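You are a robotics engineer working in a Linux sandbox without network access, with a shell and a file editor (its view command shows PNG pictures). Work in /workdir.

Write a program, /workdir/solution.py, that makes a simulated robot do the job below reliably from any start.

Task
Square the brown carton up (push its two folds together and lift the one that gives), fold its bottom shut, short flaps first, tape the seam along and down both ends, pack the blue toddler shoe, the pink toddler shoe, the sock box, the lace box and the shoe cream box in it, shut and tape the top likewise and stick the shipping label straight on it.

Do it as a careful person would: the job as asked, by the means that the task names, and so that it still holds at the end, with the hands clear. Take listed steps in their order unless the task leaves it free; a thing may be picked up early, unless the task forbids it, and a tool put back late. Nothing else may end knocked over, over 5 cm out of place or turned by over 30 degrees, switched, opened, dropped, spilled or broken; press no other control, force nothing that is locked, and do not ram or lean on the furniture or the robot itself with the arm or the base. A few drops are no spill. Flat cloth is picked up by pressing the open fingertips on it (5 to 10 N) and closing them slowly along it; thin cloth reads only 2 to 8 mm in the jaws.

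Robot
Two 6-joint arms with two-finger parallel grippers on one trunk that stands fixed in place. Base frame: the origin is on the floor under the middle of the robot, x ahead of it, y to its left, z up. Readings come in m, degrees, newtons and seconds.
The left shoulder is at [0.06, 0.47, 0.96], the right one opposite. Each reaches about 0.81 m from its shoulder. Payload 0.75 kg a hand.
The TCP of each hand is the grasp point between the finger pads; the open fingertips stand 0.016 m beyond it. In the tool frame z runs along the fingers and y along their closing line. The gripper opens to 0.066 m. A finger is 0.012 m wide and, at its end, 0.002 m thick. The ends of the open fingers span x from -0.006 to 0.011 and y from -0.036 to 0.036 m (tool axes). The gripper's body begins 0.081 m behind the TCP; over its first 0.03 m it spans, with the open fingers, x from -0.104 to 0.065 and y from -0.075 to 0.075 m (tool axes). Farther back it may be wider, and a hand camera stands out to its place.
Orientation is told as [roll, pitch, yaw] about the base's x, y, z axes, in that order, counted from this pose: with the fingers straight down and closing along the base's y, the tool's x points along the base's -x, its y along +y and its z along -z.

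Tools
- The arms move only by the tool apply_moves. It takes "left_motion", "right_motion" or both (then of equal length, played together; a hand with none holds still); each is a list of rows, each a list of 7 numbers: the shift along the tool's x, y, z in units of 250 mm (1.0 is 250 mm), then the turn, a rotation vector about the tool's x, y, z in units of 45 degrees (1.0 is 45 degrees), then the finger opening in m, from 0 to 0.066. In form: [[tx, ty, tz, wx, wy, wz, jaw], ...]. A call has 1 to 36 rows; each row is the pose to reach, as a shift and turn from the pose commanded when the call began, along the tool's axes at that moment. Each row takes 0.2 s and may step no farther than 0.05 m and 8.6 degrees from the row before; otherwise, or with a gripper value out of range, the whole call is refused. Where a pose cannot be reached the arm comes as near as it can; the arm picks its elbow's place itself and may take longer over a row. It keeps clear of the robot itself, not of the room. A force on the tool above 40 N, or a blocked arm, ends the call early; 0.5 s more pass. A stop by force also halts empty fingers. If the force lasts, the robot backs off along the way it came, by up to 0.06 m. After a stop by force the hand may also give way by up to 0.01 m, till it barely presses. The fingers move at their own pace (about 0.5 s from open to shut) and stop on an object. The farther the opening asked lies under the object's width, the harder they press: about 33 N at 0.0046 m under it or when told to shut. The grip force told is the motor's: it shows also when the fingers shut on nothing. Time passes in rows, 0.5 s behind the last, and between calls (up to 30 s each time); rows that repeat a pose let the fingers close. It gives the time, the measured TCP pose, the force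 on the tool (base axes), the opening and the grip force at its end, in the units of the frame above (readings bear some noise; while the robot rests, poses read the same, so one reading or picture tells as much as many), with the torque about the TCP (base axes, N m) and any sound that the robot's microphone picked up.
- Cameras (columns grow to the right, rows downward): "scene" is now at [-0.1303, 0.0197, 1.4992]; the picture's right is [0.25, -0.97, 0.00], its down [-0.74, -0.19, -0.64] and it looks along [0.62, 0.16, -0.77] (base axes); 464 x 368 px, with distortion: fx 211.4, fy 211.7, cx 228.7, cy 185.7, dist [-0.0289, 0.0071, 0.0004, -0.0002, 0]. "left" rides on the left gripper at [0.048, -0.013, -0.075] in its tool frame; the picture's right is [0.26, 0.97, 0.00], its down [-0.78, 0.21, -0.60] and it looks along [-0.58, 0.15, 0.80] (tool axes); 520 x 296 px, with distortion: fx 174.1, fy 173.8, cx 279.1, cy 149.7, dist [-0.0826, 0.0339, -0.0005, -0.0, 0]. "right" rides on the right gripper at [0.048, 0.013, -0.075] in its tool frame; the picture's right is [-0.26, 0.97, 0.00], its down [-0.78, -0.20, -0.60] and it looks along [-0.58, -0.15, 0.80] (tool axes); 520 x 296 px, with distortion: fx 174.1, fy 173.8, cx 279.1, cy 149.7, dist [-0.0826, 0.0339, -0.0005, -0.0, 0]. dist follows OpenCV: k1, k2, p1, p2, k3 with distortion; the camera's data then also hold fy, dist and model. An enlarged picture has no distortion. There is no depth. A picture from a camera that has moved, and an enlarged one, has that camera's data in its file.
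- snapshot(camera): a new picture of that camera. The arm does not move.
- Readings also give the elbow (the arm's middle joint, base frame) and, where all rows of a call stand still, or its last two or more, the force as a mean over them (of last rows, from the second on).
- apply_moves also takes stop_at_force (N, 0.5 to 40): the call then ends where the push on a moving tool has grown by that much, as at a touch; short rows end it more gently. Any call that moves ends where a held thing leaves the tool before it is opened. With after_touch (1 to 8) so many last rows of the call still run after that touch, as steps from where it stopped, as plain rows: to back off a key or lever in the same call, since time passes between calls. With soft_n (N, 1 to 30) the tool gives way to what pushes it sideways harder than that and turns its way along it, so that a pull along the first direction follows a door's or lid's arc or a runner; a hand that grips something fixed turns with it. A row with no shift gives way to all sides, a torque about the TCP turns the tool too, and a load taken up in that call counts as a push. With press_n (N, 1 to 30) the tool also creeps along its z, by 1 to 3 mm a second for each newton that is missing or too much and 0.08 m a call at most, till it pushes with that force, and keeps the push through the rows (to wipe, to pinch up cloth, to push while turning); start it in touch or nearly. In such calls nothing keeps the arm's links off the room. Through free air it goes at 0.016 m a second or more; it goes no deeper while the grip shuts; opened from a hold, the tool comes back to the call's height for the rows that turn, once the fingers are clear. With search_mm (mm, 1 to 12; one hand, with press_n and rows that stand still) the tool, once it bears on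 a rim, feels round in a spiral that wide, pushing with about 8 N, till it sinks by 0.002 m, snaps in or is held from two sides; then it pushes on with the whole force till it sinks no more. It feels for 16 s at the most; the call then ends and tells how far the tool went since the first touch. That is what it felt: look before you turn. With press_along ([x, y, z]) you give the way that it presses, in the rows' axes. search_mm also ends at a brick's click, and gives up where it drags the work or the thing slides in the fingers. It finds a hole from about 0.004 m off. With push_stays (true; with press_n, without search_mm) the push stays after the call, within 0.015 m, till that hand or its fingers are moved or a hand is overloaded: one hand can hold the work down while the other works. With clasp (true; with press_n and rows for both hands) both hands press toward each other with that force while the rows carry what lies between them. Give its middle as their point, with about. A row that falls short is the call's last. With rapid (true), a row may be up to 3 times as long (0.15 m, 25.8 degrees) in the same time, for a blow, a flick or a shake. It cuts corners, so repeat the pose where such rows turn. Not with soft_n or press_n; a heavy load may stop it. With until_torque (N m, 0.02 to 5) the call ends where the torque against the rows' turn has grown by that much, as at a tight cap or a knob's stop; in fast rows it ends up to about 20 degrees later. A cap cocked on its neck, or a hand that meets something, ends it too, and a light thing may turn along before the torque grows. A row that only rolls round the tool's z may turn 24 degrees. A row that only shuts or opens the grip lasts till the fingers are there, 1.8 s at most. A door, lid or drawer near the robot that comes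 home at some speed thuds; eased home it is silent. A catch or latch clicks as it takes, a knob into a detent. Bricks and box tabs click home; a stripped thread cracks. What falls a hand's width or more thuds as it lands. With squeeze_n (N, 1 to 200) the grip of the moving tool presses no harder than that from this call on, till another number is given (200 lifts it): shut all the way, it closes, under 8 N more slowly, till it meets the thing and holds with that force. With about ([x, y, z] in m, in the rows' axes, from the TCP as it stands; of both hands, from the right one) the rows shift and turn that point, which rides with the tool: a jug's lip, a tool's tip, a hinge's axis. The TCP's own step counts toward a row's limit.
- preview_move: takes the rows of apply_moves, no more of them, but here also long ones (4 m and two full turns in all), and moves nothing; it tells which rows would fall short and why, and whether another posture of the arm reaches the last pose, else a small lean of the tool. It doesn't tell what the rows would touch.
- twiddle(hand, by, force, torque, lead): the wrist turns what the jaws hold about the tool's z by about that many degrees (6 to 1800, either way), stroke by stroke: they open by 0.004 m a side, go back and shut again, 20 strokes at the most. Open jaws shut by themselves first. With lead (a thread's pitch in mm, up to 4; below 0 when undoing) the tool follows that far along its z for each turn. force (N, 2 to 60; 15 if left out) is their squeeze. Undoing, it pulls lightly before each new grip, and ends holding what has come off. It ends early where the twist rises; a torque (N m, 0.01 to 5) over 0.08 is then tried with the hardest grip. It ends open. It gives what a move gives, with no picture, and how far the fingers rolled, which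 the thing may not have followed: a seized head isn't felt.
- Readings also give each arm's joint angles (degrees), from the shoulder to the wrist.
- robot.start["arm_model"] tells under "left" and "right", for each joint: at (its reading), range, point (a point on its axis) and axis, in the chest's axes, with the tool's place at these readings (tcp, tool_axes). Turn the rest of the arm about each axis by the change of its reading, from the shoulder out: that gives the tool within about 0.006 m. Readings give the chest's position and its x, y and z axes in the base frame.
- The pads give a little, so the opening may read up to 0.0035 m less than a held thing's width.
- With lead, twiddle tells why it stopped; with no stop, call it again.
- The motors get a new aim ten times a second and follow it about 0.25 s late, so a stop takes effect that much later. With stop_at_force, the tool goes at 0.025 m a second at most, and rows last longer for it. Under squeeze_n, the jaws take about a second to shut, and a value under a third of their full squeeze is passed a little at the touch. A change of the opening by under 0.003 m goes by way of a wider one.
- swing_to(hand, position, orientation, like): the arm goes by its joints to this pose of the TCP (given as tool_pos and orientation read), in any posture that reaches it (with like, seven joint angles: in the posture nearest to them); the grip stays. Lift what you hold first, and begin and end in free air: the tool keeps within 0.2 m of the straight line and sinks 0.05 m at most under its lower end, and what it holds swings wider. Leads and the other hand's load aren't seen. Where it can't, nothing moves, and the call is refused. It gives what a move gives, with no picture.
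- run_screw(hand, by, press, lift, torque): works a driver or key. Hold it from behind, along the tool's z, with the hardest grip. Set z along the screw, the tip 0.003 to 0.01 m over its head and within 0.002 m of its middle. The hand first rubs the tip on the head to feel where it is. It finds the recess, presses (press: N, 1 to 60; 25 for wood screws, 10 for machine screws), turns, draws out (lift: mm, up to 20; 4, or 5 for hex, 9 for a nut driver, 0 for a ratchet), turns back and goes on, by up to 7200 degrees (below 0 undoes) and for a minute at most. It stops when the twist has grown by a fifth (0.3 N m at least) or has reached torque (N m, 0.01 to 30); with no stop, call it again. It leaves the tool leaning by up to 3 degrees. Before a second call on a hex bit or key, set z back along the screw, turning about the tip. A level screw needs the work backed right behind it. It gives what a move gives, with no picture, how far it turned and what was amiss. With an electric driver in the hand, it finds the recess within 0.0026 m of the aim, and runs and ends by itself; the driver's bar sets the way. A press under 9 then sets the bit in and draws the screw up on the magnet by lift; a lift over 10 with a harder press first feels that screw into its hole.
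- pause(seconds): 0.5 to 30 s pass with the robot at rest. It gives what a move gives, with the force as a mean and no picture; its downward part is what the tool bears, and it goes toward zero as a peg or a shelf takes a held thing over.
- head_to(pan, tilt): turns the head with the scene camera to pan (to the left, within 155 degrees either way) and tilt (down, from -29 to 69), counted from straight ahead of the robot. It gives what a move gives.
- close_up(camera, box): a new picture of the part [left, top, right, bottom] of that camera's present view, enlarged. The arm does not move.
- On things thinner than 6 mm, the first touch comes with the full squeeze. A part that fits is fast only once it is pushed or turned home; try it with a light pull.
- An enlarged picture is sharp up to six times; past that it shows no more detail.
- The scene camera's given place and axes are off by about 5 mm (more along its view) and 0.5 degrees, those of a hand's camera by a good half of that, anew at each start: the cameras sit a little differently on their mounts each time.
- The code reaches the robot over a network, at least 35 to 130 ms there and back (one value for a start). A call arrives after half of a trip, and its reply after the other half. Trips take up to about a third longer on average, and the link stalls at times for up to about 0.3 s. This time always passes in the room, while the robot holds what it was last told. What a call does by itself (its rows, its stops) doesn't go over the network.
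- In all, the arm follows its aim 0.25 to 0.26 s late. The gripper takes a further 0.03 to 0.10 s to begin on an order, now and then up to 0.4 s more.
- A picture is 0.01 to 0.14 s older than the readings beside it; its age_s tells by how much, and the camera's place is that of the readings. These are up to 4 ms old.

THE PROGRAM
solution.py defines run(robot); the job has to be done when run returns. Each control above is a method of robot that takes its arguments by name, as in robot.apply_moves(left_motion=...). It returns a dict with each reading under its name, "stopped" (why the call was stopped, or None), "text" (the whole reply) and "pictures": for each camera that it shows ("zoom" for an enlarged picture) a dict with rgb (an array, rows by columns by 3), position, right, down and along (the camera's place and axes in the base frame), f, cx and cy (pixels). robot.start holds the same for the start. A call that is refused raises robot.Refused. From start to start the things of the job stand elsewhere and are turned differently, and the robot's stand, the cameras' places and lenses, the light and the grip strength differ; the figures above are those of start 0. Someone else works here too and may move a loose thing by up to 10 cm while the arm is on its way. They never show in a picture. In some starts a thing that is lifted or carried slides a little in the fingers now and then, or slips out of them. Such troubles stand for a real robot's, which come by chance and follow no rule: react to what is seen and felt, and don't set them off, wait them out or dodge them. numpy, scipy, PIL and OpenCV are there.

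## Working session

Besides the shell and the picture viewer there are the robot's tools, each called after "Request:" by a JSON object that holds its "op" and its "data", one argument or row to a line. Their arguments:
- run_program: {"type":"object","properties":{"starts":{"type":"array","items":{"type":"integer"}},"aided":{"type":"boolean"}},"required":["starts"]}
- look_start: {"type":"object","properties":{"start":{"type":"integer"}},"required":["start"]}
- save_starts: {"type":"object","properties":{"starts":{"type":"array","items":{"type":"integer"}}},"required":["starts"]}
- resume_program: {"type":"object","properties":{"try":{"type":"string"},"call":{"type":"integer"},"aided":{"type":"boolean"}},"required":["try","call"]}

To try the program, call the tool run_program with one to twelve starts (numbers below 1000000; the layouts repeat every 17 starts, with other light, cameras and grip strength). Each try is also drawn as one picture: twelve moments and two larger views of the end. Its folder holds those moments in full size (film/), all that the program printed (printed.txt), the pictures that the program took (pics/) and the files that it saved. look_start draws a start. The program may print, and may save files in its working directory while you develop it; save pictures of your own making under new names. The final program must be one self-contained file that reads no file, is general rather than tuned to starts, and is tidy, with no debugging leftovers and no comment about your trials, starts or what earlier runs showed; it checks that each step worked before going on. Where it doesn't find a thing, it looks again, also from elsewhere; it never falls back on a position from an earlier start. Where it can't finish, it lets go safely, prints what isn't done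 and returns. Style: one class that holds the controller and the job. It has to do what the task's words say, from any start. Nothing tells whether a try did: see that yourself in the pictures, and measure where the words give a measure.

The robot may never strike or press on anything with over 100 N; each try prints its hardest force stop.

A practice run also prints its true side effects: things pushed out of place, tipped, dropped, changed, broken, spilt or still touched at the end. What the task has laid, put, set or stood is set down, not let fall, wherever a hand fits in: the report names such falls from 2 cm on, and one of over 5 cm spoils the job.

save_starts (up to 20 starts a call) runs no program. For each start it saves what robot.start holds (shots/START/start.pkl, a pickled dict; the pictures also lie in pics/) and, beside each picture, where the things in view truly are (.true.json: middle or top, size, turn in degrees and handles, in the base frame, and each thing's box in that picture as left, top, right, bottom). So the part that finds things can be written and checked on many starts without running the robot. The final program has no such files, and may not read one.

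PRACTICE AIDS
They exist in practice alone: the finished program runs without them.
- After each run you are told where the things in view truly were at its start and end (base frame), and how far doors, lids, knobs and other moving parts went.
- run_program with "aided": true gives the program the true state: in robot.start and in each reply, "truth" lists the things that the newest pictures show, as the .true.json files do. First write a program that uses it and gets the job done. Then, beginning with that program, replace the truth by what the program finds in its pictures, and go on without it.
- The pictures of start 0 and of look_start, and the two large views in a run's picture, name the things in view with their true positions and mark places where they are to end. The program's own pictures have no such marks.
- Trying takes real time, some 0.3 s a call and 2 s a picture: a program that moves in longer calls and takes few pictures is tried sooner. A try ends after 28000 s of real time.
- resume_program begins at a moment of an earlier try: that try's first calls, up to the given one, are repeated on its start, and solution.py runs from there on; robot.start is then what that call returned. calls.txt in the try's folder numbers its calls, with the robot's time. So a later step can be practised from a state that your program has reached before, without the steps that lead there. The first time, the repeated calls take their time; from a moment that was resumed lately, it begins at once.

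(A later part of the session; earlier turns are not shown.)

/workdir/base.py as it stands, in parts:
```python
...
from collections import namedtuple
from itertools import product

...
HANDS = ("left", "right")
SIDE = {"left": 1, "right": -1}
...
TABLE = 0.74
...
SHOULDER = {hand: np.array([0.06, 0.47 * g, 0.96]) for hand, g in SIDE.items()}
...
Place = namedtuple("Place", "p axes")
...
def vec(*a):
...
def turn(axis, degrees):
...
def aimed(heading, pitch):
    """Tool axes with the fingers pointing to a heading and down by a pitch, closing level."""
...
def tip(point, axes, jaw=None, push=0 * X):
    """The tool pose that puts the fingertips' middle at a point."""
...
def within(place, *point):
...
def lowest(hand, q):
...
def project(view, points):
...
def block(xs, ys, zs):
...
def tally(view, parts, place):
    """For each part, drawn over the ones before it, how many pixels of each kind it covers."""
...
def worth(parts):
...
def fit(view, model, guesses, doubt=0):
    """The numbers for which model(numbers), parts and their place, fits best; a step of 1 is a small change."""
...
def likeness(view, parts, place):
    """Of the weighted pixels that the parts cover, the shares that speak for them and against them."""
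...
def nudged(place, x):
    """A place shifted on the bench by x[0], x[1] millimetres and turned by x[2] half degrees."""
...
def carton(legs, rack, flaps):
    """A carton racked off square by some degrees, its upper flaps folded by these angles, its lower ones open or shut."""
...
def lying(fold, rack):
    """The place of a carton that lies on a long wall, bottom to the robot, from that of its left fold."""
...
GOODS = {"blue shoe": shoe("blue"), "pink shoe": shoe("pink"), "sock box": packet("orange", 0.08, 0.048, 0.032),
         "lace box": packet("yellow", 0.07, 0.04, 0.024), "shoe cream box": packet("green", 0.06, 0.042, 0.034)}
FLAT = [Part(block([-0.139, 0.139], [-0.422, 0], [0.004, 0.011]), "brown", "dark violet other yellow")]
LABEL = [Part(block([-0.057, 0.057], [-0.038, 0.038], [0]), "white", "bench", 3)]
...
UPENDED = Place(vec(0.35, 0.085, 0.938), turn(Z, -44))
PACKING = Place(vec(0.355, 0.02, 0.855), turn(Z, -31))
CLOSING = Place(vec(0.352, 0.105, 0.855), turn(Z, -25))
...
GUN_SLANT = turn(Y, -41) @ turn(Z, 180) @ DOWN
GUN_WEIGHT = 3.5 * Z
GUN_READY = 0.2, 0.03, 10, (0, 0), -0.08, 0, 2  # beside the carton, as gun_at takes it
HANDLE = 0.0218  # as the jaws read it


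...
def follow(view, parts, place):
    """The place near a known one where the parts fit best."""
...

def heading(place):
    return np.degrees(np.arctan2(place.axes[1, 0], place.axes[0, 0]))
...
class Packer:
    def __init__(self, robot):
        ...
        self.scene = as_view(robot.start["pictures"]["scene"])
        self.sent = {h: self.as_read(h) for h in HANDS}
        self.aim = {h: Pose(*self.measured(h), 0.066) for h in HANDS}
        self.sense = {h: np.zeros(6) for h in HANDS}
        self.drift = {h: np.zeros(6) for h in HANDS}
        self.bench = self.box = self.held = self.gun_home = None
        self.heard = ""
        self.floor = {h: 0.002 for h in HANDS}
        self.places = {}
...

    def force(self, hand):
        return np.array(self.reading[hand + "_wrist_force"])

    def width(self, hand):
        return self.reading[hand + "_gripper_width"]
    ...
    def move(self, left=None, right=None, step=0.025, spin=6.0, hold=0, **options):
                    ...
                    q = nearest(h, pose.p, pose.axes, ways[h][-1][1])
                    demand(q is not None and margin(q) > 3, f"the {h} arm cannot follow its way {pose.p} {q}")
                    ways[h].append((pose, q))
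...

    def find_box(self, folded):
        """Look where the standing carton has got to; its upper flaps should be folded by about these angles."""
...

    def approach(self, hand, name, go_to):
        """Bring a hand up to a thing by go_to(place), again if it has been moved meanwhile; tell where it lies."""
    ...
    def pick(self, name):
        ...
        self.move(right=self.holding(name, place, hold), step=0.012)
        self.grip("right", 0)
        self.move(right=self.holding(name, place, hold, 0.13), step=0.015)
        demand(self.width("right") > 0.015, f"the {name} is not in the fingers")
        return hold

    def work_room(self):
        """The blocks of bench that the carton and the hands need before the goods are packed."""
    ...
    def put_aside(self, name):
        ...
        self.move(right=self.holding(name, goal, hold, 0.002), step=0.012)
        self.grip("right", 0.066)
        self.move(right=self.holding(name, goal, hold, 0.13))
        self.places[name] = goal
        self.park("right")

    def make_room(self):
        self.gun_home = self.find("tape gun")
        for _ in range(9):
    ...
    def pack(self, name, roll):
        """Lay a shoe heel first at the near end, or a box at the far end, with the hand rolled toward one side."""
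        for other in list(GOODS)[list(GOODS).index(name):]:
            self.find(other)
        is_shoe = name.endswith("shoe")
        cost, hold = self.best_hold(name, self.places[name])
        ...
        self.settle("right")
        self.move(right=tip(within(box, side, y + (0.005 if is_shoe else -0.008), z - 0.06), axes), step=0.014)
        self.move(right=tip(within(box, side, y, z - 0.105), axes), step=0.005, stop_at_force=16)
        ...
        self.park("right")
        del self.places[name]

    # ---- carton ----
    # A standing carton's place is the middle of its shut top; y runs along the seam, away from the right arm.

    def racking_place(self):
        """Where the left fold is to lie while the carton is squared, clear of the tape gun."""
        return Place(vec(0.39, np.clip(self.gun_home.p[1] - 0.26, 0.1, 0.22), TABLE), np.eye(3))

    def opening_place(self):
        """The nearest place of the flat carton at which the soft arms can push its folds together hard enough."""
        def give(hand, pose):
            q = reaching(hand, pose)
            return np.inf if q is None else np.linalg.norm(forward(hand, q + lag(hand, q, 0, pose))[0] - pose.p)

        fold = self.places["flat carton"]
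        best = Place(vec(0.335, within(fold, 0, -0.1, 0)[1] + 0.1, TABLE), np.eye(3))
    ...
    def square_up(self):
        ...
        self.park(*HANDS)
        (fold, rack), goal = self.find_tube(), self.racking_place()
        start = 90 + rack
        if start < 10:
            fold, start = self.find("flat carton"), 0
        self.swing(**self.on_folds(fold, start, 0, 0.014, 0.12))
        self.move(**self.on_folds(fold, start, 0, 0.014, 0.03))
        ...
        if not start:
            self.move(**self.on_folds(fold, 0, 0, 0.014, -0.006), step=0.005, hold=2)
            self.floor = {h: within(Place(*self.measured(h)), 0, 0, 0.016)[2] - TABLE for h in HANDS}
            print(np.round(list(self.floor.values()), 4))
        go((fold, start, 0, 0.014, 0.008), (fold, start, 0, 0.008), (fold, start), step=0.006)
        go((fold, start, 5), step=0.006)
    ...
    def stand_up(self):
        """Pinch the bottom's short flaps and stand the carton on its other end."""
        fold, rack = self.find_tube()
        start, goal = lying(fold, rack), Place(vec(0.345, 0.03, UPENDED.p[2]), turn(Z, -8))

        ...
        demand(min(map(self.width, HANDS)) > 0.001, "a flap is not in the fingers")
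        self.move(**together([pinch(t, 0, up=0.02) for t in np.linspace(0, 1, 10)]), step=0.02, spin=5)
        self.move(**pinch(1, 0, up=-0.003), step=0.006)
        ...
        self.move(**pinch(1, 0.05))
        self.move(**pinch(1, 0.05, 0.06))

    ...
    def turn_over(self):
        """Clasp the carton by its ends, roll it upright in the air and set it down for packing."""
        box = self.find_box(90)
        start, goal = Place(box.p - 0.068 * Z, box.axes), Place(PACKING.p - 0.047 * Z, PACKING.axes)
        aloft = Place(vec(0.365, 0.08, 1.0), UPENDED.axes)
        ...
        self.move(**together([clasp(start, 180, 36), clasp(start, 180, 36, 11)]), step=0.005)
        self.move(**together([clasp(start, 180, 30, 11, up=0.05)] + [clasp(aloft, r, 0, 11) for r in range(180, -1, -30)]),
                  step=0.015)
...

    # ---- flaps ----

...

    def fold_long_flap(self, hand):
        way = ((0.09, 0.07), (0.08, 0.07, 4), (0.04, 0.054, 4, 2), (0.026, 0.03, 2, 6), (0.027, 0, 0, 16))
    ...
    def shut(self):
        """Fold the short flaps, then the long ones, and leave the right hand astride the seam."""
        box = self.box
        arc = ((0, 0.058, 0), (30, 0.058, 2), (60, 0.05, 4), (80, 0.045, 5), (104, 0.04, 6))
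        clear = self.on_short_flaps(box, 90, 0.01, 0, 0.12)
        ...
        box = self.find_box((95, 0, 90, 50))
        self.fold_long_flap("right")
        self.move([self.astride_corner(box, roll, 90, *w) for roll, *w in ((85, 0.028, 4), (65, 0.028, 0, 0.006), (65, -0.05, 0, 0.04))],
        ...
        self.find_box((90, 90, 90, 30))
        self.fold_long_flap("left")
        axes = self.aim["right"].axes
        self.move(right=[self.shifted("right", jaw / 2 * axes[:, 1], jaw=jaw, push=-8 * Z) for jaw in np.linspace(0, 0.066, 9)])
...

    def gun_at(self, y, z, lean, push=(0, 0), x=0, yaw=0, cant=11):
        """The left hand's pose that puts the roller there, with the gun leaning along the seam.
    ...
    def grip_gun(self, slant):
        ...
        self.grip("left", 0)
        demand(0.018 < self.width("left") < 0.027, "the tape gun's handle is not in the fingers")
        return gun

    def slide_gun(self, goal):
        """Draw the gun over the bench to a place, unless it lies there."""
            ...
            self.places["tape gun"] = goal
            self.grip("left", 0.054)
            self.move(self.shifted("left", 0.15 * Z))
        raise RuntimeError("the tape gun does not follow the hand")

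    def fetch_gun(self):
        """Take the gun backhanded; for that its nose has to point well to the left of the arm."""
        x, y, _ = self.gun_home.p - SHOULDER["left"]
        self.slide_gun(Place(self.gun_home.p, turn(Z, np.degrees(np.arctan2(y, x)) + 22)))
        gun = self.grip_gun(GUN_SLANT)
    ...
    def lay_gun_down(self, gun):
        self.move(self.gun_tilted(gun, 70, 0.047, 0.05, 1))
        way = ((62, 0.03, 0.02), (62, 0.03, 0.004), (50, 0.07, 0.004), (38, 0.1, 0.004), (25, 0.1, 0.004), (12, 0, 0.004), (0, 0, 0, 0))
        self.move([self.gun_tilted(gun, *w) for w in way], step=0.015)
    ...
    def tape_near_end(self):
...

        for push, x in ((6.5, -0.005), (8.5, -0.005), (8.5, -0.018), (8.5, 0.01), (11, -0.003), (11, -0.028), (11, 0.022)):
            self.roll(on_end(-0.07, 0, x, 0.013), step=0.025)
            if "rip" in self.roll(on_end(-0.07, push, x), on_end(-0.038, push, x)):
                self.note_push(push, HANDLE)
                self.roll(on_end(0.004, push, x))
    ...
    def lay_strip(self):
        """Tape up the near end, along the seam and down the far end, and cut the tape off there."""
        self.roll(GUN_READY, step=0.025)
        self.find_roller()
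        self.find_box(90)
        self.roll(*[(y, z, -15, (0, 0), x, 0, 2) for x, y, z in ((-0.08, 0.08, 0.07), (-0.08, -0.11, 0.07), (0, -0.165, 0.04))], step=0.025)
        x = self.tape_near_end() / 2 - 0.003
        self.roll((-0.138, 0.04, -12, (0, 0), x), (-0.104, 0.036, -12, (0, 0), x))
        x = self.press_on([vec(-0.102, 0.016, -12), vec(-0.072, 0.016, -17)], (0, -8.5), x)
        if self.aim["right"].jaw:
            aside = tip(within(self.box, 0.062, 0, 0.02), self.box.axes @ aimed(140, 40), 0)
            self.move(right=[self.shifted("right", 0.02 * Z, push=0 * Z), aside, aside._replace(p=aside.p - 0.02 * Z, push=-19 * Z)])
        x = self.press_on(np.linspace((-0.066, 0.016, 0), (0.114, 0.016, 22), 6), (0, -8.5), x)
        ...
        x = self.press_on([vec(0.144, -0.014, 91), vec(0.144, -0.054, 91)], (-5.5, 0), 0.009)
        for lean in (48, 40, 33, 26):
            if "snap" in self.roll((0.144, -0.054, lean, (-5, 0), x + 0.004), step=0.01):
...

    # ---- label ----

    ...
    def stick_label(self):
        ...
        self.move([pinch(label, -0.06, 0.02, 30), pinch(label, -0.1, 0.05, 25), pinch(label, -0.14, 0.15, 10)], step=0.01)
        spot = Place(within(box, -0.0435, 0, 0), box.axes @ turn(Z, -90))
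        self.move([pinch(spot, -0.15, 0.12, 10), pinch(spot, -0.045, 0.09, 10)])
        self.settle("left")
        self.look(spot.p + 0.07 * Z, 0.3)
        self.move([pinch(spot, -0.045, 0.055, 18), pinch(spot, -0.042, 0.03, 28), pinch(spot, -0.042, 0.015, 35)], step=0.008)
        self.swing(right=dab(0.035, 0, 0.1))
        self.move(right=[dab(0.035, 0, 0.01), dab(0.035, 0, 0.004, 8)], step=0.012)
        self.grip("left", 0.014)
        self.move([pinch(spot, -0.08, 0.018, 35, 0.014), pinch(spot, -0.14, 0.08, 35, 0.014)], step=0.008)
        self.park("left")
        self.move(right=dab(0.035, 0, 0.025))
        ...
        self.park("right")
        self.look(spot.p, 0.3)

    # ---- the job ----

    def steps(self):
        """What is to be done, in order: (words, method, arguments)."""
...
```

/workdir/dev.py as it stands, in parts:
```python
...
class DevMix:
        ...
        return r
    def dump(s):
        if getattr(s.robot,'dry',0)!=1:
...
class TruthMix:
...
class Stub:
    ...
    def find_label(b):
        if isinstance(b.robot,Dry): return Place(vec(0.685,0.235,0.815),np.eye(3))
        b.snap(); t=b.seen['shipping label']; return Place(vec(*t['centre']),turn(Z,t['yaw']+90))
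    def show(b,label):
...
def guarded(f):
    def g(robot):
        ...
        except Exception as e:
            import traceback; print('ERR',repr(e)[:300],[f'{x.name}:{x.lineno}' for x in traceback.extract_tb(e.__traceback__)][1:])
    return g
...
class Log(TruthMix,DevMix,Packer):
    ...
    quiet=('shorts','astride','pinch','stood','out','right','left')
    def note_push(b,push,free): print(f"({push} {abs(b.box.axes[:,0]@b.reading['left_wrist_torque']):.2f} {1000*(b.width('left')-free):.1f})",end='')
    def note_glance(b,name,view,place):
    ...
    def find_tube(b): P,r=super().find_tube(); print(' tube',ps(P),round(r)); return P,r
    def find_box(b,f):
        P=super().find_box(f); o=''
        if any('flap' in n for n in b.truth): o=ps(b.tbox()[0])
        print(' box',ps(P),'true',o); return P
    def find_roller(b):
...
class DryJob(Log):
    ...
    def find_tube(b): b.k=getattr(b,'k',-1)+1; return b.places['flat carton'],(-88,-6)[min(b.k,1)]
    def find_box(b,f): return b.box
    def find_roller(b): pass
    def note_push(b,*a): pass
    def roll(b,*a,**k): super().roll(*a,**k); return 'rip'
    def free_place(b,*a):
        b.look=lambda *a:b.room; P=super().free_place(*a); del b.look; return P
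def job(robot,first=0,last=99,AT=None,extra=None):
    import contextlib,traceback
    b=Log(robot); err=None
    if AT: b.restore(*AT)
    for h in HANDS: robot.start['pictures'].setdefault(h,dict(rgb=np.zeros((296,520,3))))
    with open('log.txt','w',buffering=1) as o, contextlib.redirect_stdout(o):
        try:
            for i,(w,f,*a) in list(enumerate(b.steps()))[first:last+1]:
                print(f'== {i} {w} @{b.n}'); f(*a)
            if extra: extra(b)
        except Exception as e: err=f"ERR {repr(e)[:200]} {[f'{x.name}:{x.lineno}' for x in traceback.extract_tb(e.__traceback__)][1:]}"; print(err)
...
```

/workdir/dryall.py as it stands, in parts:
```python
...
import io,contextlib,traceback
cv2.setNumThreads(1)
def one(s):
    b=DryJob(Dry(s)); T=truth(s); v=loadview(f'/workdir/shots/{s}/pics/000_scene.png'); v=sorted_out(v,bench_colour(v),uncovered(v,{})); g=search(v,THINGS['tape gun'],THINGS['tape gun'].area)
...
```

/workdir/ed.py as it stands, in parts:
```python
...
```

View /workdir/pics/a.png

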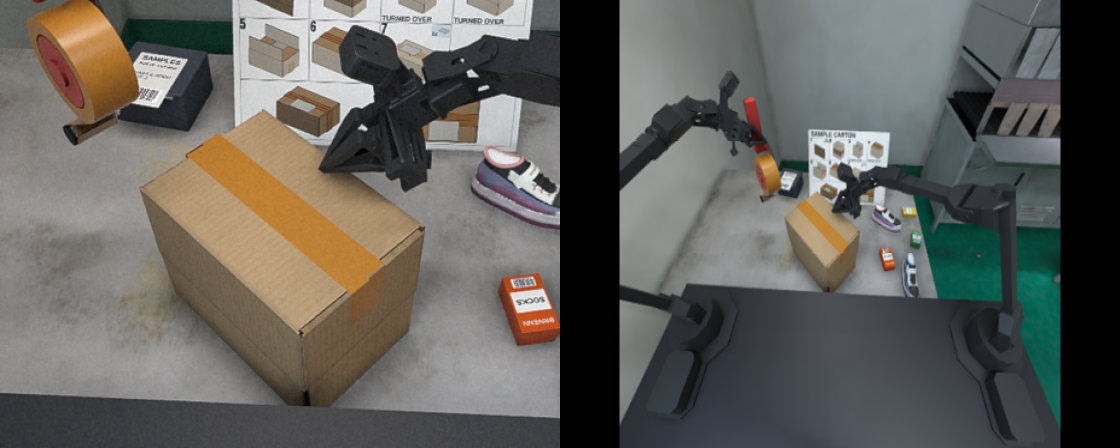

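```bash
cd /workdir && cp base.py base_ctx9.py && python - <<'E'
from ed import Ed
with Ed() as e:
    e.rep('from itertools import product','from contextlib import suppress\nfrom itertools import product')
    e.rep('HANDLE = 0.0218  # as the jaws read it\n','')
    e.rep(' cannot follow its way {pose.p} {q}"',' cannot follow its way"')
    e.rep('''def heading(place):''','''def redness(view, box, points):
    """How much redder some points on the carton's middle plane look than the board to both sides of them."""
    tint = cv2.GaussianBlur(np.log(view.rgb + 8.0) @ (1, -0.75, -0.25), None, 2.5)
    pixels = project(view, box.p + np.array([points + x * X for x in (0, -0.052, 0.052)]) @ box.axes.T)
    middle, *sides = cv2.remap(tint, pixels.astype(np.float32), None, cv2.INTER_LINEAR)
    return middle - np.percentile(sides, 60)


def heading(place):''')
    e.rep('''        self.bench = self.box = self.held = self.gun_home = None
        self.heard = ""
''','''        self.bench = self.box = self.flaps = self.held = self.gun_spot = self.gun_home = None
        self.carrying = ()
        self.heard = ""
''')
    e.rep('''        self.sent = {h: self.as_read(h) for h in HANDS}
''','''        self.sent = {h: self.as_read(h) for h in HANDS}
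''')
    e.rep('''    def force(self, hand):
        return np.array(self.reading[hand + "_wrist_force"])

''','''    def tip_of(self, hand):
        return within(Place(*self.measured(hand)), 0, 0, 0.016)

''')
    e.cut('    def find_box(self, folded):','    def approach(self','''    def find_box(self, *foldings):
        """Look where the standing carton has got to; its upper flaps should be folded in about one of these ways."""
        last, legs = self.box, self.box.p[2] > 0.9
        view = self.look(last.p - 0.04 * Z, 0.6)

        def attempt(folded):
            def model(x):
                return carton(legs, (-2 if legs else 2) + x[3] / 2, 2 * x[4:] + folded), nudged(last, x)

            guesses = [np.r_[shift, np.zeros(5)] for shift in block(*[[-50, 0, 50]] * 3)]
            x = fit(view, model, guesses, np.r_[0, 0, 0, 1 + np.mean(folded), np.ones(4)])
            return *model(x), 2 * x[4:] + folded

        parts, place, flaps = max(map(attempt, foldings), key=lambda a: (tally(view, *a[:2]) * worth(a[0])).sum())
        agreeing, against = likeness(view, parts, place)
        demand(agreeing > 0.4 and against < 0.15, "the carton does not stand as it should")
        self.box, self.flaps = place, flaps
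        return place

''')
    # goods
    e.rep('''        self.grip("right", 0)
        self.move(right=self.holding(name, place, hold, 0.13), step=0.015)
        demand(self.width("right") > 0.015, f"the {name} is not in the fingers")
''','''        self.grip("right", 0)
        demand(0.015 < self.width("right") < 0.064, f"the {name} is not in the fingers")
        self.carrying = ("right",)
        self.move(right=self.holding(name, place, hold, 0.13), step=0.015)
        demand(self.width("right") > 0.015, f"the {name} has slipped from the fingers")
''')
    e.rep('''        self.grip("right", 0.066)
        self.move(right=self.holding(name, goal, hold, 0.13))
''','''        self.grip("right", 0.066)
        self.carrying = ()
        self.move(right=self.holding(name, goal, hold, 0.13))
''')
    e.rep('self.gun_home = self.find("tape gun")','self.gun_spot = self.gun_spot or self.find("tape gun")')
    e.rep('np.clip(self.gun_home.p[1]','np.clip(self.gun_spot.p[1]')
    e.rep('''        for other in list(GOODS)[list(GOODS).index(name):]:
            self.find(other)
''','''        if name not in self.places:
            return
        for other in list(GOODS)[list(GOODS).index(name):]:
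            self.find(other)
''')
    e.cut('''        self.move(right=tip(within(box, side, y + (0.005 if''','    # ---- carton ----','''        del self.places[name]
        for aside in (0, 0.006, -0.006):
            x = side + np.sign(side) * aside
            self.move(right=tip(within(box, x, y + (0.005 if is_shoe else -0.008), z - 0.05), axes), step=0.014)
            self.move(right=tip(within(box, x, y, z - 0.107), axes), step=0.005)
            depth = box.p[2] + z - self.tip_of("right")[2]
            self.note(f"in {depth:.3f}")
            if depth > (0.092 if is_shoe else 0.06):
                break
        self.grip("right", min(0.066, self.width("right") + 0.012))
        self.carrying = ()
        self.move(right=above, step=0.015)
        self.park("right")
        self.note_goods()

''')
    # square up
    e.rep('''        (fold, rack), goal = self.find_tube(), self.racking_place()
        start = 90 + rack
        if start < 10:
            fold, start = self.find("flat carton"), 0
''','''        goal, start = self.racking_place(), 0
        with suppress(RuntimeError):
            start = 90 + self.find_tube()[1]
        if start < 10:
            self.make_room()
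            start = 0
        fold = self.places["flat carton"]
''')
    e.rep('''            self.move(**self.on_folds(fold, 0, 0, 0.014, -0.006), step=0.005, hold=2)
            self.floor = {h: within(Place(*self.measured(h)), 0, 0, 0.016)[2] - TABLE for h in HANDS}
            print(np.round(list(self.floor.values()), 4))
''','''            seen = follow(self.look(within(fold, 0, -0.21, 0), 0.7), FLAT, fold)
            demand(close(seen, fold, 0.025, 8), "the carton has been moved")
            self.move(**self.on_folds(fold, 0, 0, 0.014, -0.006), step=0.005, hold=2)
            self.floor = {h: self.tip_of(h)[2] - TABLE for h in HANDS}
            self.note(f"floor {np.round(list(self.floor.values()), 4)} seen {np.round(seen.p - fold.p, 3)}")
''')
    e.rep('''        fold, rack = self.find_tube()
        start, goal = lying(''','''        if self.box:
            return
        fold, rack = self.find_tube()
        start, goal = lying(''')
    e.cut('''        self.move(**together([pinch(t, 0, up=0.02) for t in np.linspace(0, 1, 10)])''','''        self.move(**pinch(1, 0.05, 0.06))''','''        way = [pinch(t, 0, up=0.02) for t in np.linspace(0, 1, 10)]
        self.carrying = HANDS
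        self.move(**together(way[:7]), step=0.02, spin=5)
        self.box = goal
        self.move(**together(way[7:]), step=0.02, spin=5)
        self.move(**pinch(1, 0, up=-0.003), step=0.006)
        self.note("stood")
        self.carrying = ()
        self.move(**pinch(1, 0.05))
''')
    e.rep('''        box = self.find_box(90)
        start, goal = Place(box.p - 0.068''','''        if self.box.p[2] < 0.9:
            return
        box = self.find_box(90)
        start, goal = Place(box.p - 0.068''')
    e.cut('''        self.move(**together([clasp(start, 180, 30, 11, up=0.05)]''','    # ---- flaps ----','''        self.move(**clasp(start, 180, 30, 11, up=0.05), step=0.015)
        self.move(**clasp(aloft, 180, 0, 11), step=0.015)
        self.note(f"apart {np.linalg.norm(self.tip_of('left') - self.tip_of('right')):.3f}")
        demand(np.linalg.norm(self.tip_of("left") - self.tip_of("right")) > 0.235, "the carton is not between the hands")
        self.carrying = HANDS
        self.move(**together([clasp(aloft, r, 0, 11) for r in range(150, -1, -30)]), step=0.015)
        self.box = PACKING
        self.note("rolled")
        self.move(**together([clasp(goal, 0, 30, 11, up=0.05), clasp(goal, 0, 34, 11)]), step=0.012)
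        self.note("down")
        self.carrying = ()
        self.move(**together([clasp(goal, 0, 34), clasp(goal, 0, 34, 0, 0.012, 0.03), clasp(goal, 0, 34, 0, 0.05, 0.2)]), step=0.012)

''')
    # flaps
    e.cut('    def fold_long_flap(self, hand):','        box = self.box\n        arc','''    def fold_long_flaps(self, *hands):
        def on_flaps(*touch):
            return {h: self.on_long_flap(h, *touch) for h in hands}

        way = ((0.09, 0.07), (0.08, 0.07, 4), (0.04, 0.054, 4, 2), (0.026, 0.03, 2, 6), (0.027, 0, 0, 16))
        self.swing(**on_flaps(0.125, 0.13))
        self.move(**on_flaps(0.125, 0.07))
        self.move(**together([on_flaps(*w) for w in way]), step=0.008)
        self.note(f"long {[round(self.tip_of(h)[2] - self.box.p[2], 3) for h in hands]}")
        demand(max(self.tip_of(h)[2] for h in hands) < self.box.p[2] + 0.025, "a long flap does not go down")

    def fold_all_flaps(self):
''')
    e.rep('self.fold_long_flap("right")','self.fold_long_flaps("right")')
    e.rep('''        self.fold_long_flap("left")
''','''        self.fold_long_flaps("left")

    def shut(self):
        """Fold the flaps that are not yet down, the short ones first, and leave the right hand astride the seam."""
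        self.park(*HANDS)
        self.find_box(0, (50, 0, 50, 0), (80, 35, 80, 35), 90)
        if self.flaps[1::2].min() > 20:
            self.fold_long_flaps(*HANDS)
        else:
            self.fold_all_flaps()
''')
    # gun
    e.rep('x=0, yaw=0, cant=11):','x=0, yaw=0, cant=15):')
    e.rep('''        demand(0.018 < self.width("left") < 0.027, "the tape gun's handle is not in the fingers")
''','''        demand(0.018 < self.width("left") < 0.027, "the tape gun's handle is not in the fingers")
        self.gun_home, self.places["tape gun"] = self.gun_home or gun, gun
''')
    e.rep('''        x, y, _ = self.gun_home.p - SHOULDER["left"]
        self.slide_gun(Place(self.gun_home.p,''','''        x, y, _ = self.gun_spot.p - SHOULDER["left"]
        self.slide_gun(Place(self.gun_spot.p,''')
    e.cut('''        return gun

    def lay_gun_down''','''        way = ((62,''','''
    def seat_gun(self):
        """Press the roller's rim on the carton, so that the handle lies against the hand, and look where it is then."""
        self.roll(GUN_READY, step=0.025)
        self.find_roller()
        self.find_box(90)
        self.roll((0.165, 0.05, 45, (0, 0), 0, 0, 10), step=0.025)
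        for z, push in ((0.05, 0), (0.02, 10), (0.02, 10), (0.05, 0)):
            self.roll((0.1, z, 40, (0, -push), -0.02, 0, 25), step=0.015)
        self.roll((0.165, 0.035, 28), step=0.025)
        self.find_roller()

    def lay_gun_down(self):
        gun, roller = self.places["tape gun"], within(Place(*self.measured("left")), *self.held.p)
        self.move(self.shifted("left", max(0, self.box.p[2] + 0.07 - roller[2]) * Z, push=GUN_WEIGHT, twist=0 * X))
        self.roll(GUN_READY, step=0.025)
        self.find_roller()
        self.move(self.gun_tilted(gun, 70, 0.047, 0.05, 1))
''')
    e.rep('''        self.grip("left", 0.054)
        self.move(left=self.shifted("left", 0.25 * Z))
''','''        self.grip("left", 0.054)
        self.held = None
        self.move(left=self.shifted("left", 0.25 * Z))
''')
    e.rep('GUN_READY = 0.2, 0.03, 10','GUN_READY = 0.2, 0.05, 10')
    e.rep('((6.5, -0.005), (8.5, -0.005), (8.5, -0.018), (8.5, 0.01), (11, -0.003), (11, -0.028), (11, 0.022))','((6.5, 0.001), (8.5, 0.005), (8.5, -0.011), (8.5, 0.019), (11, 0.005), (11, -0.024), (11, 0.03))')
    e.rep('x = self.tape_near_end() / 2 - 0.003','x = self.tape_near_end() / 2 - 0.004')
    e.rep('''        self.roll(GUN_READY, step=0.025)
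        self.find_roller()
        self.find_box(90)
        self.roll(*[(y''','''        self.roll(GUN_READY, *[(y''')
    e.rep('''        if self.aim["right"].jaw:
            aside = tip(within(self.box, 0.062, 0, 0.02), self.box.axes @ aimed(140, 40), 0)
            self.move(right=[''','''        aside = tip(within(self.box, 0.062, 0, 0.02), self.box.axes @ aimed(140, 40), 0)
        self.move(right=[''')
    e.cut('        for lean in (48, 40, 33, 26):','    # ---- label ----','''        heard = self.roll((0.144, -0.054, 45, (-4.5, 0), x), (0.146, -0.052, 30, (-4.5, 0), x), step=0.012)
        self.note("cut", self.box)
        heard += self.roll((0.17, -0.045, 30), (0.18, 0.07, 25), step=0.025)
        demand("snap" in heard, "the tape is not cut off")

    def check_strip(self):
        """Look at the seam from above, and at both ends from the hands."""
        self.park(*HANDS)
        box = self.find_box(90)
        marks = [redness(self.look(box.p, 0.4), box, block([0], np.linspace(-0.11, 0.11, 12), [0]))]
        self.swing(**{h: tip(within(box, 0, 0.22 * g, 0.03), box.axes @ aimed(-90 * g, 68), 0.066) for h, g in SIDE.items()})
        for hand, g in SIDE.items():
            view = self.look(within(box, 0, 0.128 * g, -0.04), 0.2, hand)
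            marks.append(redness(view, box, block([0], [0.128 * g], [-0.02, -0.03, -0.04])))
        self.park(*HANDS)
        self.note(f"strip {[(100 * m).round() for m in marks]}")
        demand(np.concatenate(marks).min() > 0.05, "the strip of tape has a gap")

    def seal(self):
        self.shut()
        self.fetch_gun()
        self.seat_gun()
        self.lay_strip()
        self.move(right=self.shifted("right", 0.1 * Z, push=0 * Z))
        self.lay_gun_down()
        self.check_strip()

''')
    # label
    e.cut('''        spot = Place(within(box, -0.0435, 0, 0)''','''        self.swing(right=dab(''','''        spot = Place(within(box, -0.0435, 0, 0), box.axes @ turn(Z, -90))
        self.move([pinch(spot, -0.15, 0.12, 10), pinch(spot, -0.045, 0.09, 10), pinch(spot, -0.044, 0.06, 14)])
        self.settle("left")
        view, held = self.look(spot.p + 0.045 * Z, 0.3), Place(spot.p + 0.045 * Z, spot.axes)
        seen = follow(view, LABEL, held)
        self.note_label(view, held, seen)
        demand(convincing(view, LABEL, seen, 0.3), "the label is not in the fingers")
        over = Place(spot.p + held.p - seen.p, spot.axes @ seen.axes.T @ held.axes)
        self.move([pinch(over, -0.045, 0.055, 18), pinch(over, -0.042, 0.03, 28), pinch(over, -0.042, 0.015, 35)], step=0.008)
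''')
    e.rep('self.move([pinch(spot, -0.08, 0.018, 35, 0.014), pinch(spot, -0.14,','self.move([pinch(over, -0.08, 0.018, 35, 0.014), pinch(over, -0.14,')
    e.rep('''        self.look(spot.p, 0.3)
''','''        view = self.look(spot.p, 0.3)
        seen = follow(view, LABEL, spot)
        self.note_label(view, spot, seen)
        demand(convincing(view, LABEL, seen, 0.3) and close(seen, spot, 0.03, 10), "the label does not lie straight on the top")
''')
    e.cut('    def steps(self):',None,'''    def let_go(self):
        """After a mishap, set down what the hands hold and take them out of the way."""
        def lower():
            room = min(lowest(h, self.joints(h)) for h in self.carrying) - TABLE
            self.move(**{h: self.shifted(h, -room * Z) for h in self.carrying}, stop_at_force=20)

        def release(up):
            self.move(**{h: self.shifted(h, up * Z, jaw=min(0.066, self.width(h) + 0.015), push=0 * X) for h in free})

        if self.width("left") < 0.015:
            self.held = None
        free = HANDS[1:] if self.held else HANDS
        laden = len(self.carrying) == 2 or self.carrying and self.width("right") > 0.015
        actions = [lower] * bool(laden) + [lambda: release(0), lambda: release(0.13), lambda: self.park(*free)]
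        for action in actions + [self.lay_gun_down] * bool(self.held) + [lambda: self.park(*HANDS)]:
            with suppress(RuntimeError, self.robot.Refused):
                action()
        self.carrying = ()

    def steps(self):
        """What is to be done, in order: (words, method, arguments)."""
        return [("check the cameras and arms", self.calibrate),
                ("make room on the bench", self.make_room),
                ("square the carton up", self.square_up),
                ("stand it on end", self.stand_up),
                ("set it ready for taping", self.slide, UPENDED),
                ("shut and tape its bottom", self.seal),
                ("turn it upright", self.turn_over),
                ("set it ready for packing", self.slide, PACKING),
                *[(f"pack the {name}", self.pack, name, roll) for name, roll in zip(GOODS, (22, -22, -30, 0, 30))],
                ("set the carton ready for taping", self.slide, CLOSING),
                ("shut and tape its top", self.seal),
                ("put the tape gun back", lambda: self.slide_gun(self.gun_home)),
                ("draw the carton aside", self.draw_aside),
                ("stick the label on", self.stick_label)]

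    def attempt(self, words, method, *arguments):
        """Try a step a few times; tell whether it worked."""
        for _ in range(4):
            try:
                method(*arguments)
                return True
            except (RuntimeError, self.robot.Refused) as trouble:
                print(f"Could not {words}: {trouble}")
                self.let_go()
        return False

    def run(self):
        steps = self.steps()
        while steps and self.attempt(*steps[0]):
            del steps[0]
        print("Not done: " + ", ".join(step[0] for step in steps) if steps else "The carton is packed, taped and labelled.")


def run(robot):
    Packer(robot).run()
''')
with Ed('dev.py') as e:
    e.rep('''    def dump(s):''','''    def force(s,h): return np.array(s.reading[h+'_wrist_force'])
    def dump(s):''')
    e.rep('''    def find_box(b,f):
        P=super().find_box(f); o=\'\'''','''    def note_goods(b):
        b.at(b.box.p,0.4); B=b.tbox()[0]
        print(fmt(' goods '+' '.join(f"{n[:4]}{(B.axes.T@(vec(*t['centre'])-B.p)*1000).round()} t{t.get('tilt',0)}" for n in GOODS if n not in b.places and (t:=b.truth.get(TN.get(n,n))))))
    def note_label(b,view,want,seen):
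        t=b.truth.get('shipping label'); B=b.tbox()[0] if t else None
        print(fmt(f" label off{(want.axes.T@(seen.p-want.p)*1000).round()} {heading(seen)-heading(want):.0f} {np.round(likeness(view,LABEL,seen),2)}"+(f" true{(B.axes.T@(vec(*t['centre'])-B.p)*1000).round()} {(t['yaw']-heading(B)+45)%90-45:.0f} t{t.get('tilt')}" if t else '')))
    def attempt(b,words,method,*a):
        def m(*a):
            try: method(*a)
            except Exception as e:
                import traceback; print(f'[{b.n}] FAIL',[f'{x.name}:{x.lineno}' for x in traceback.extract_tb(e.__traceback__)][1:-1]); b.note('fail'); raise
        return super().attempt(words,m,*a)
    def find_box(b,*f):
        P=super().find_box(*f); o=\'\'''')
    e.rep("        print(' box',ps(P),'true',o); return P","        if o: T=b.tbox()[0]; print(fmt(f\" berr{(T.axes.T@(P.p-T.p)*1000)[:2].round()}{heading(P)-heading(T):+.0f}\"+(f' {b.flaps.round()}' if len(f)>1 else '')),end=' ')\n        return P")
    e.rep("def note_push(b,push,free): print","def note_push(b,push,free=0.0218): print")
    e.rep('''    def find_box(b,f): return b.box
    def find_roller(b): pass
''','''    def find_box(b,*f): b.flaps=np.zeros(4); return b.box
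    def find_roller(b): b.held=Place(vec(.141,.032,.131),turn(Y,-5)@GUN_SLANT.T)
    def note_goods(b): pass
    def note_label(b,*a): pass
''')
    e.rep("super().roll(*a,**k); return 'rip'","super().roll(*a,**k); return 'rip snap' if sys._getframe(1).f_code.co_name=='lay_strip' else 'rip'")
    e.rep("print(f'== {i} {w} @{b.n}'); f(*a)\n","print(f'== {i} @{b.n}')\n                if not retry: f(*a)\n                elif not b.attempt(w,f,*a): raise RuntimeError(f'step {i}')\n")
    e.rep("def job(robot,first=0,last=99,AT=None,extra=None):","def job(robot,first=0,last=99,AT=None,extra=None,retry=False,before=None):")
    e.rep("    if AT: b.restore(*AT)\n","    if AT: b.restore(*AT)\n    if before: before(b)\n")
with Ed('dryall.py') as e:
    e.rep('cv2.setNumThreads(1)','cv2.setNumThreads(1)\nimport base; base.follow=lambda v,p,P:P; base.convincing=lambda *a:True; base.redness=lambda *a:np.ones(3)')
E
sed -i 's/self.note_push(push, HANDLE)/self.note_push(push)/' base.py
cat > build.py <<'E'
# base.py -> final.py (notes stripped)
import re
t=''.join(l for l in open('base.py') if not re.match(r'\s*self\.note',l))
open('final.py','w').write(t); compile(t,'final','exec')
print(len(t.split('\n')),'lines; longest',max(map(len,t.split('\n'))))
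E
python build.py; export OMP_NUM_THREADS=1; python dryall.py 2>&1 | grep -v "^[0-9]*:  moves" | cut -c1-170
```

```text
1380 lines; longest 151
0: ERR turn it upright the carton is not between the hands ['turn_over:1030'] moves 5
1: ERR turn it upright the carton is not between the hands ['turn_over:1030'] moves 4
2: ERR turn it upright the carton is not between the hands ['turn_over:1030'] moves 2
3: ERR turn it upright the carton is not between the hands ['turn_over:1030'] moves 2
4: ERR turn it upright the carton is not between the hands ['turn_over:1030'] moves 2
5: ERR turn it upright the carton is not between the hands ['turn_over:1030']
ERR wall shut and tape its top 0.011 moves 3
6: ERR turn it upright the carton is not between the hands ['turn_over:1030'] moves 2
7: ERR turn it upright the carton is not between the hands ['turn_over:1030'] moves 3
8: ERR turn it upright the carton is not between the hands ['turn_over:1030'] moves 2
9: ERR turn it upright the carton is not between the hands ['turn_over:1030']
ERR wall shut and tape its top 0.013 moves 1
10: ERR turn it upright the carton is not between the hands ['turn_over:1030'] moves 1
11: ERR turn it upright the carton is not between the hands ['turn_over:1030'] moves 2
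12: ERR turn it upright the carton is not between the hands ['turn_over:1030'] moves 3
13: ERR turn it upright the carton is not between the hands ['turn_over:1030']
ERR wall shut and tape its top -0.003 moves 3
14: ERR turn it upright the carton is not between the hands ['turn_over:1030']
ERR wall shut and tape its top -0.001 moves 1
15: ERR turn it upright the carton is not between the hands ['turn_over:1030'] moves 2
16: ERR turn it upright the carton is not between the hands ['turn_over:1030'] moves 2
```

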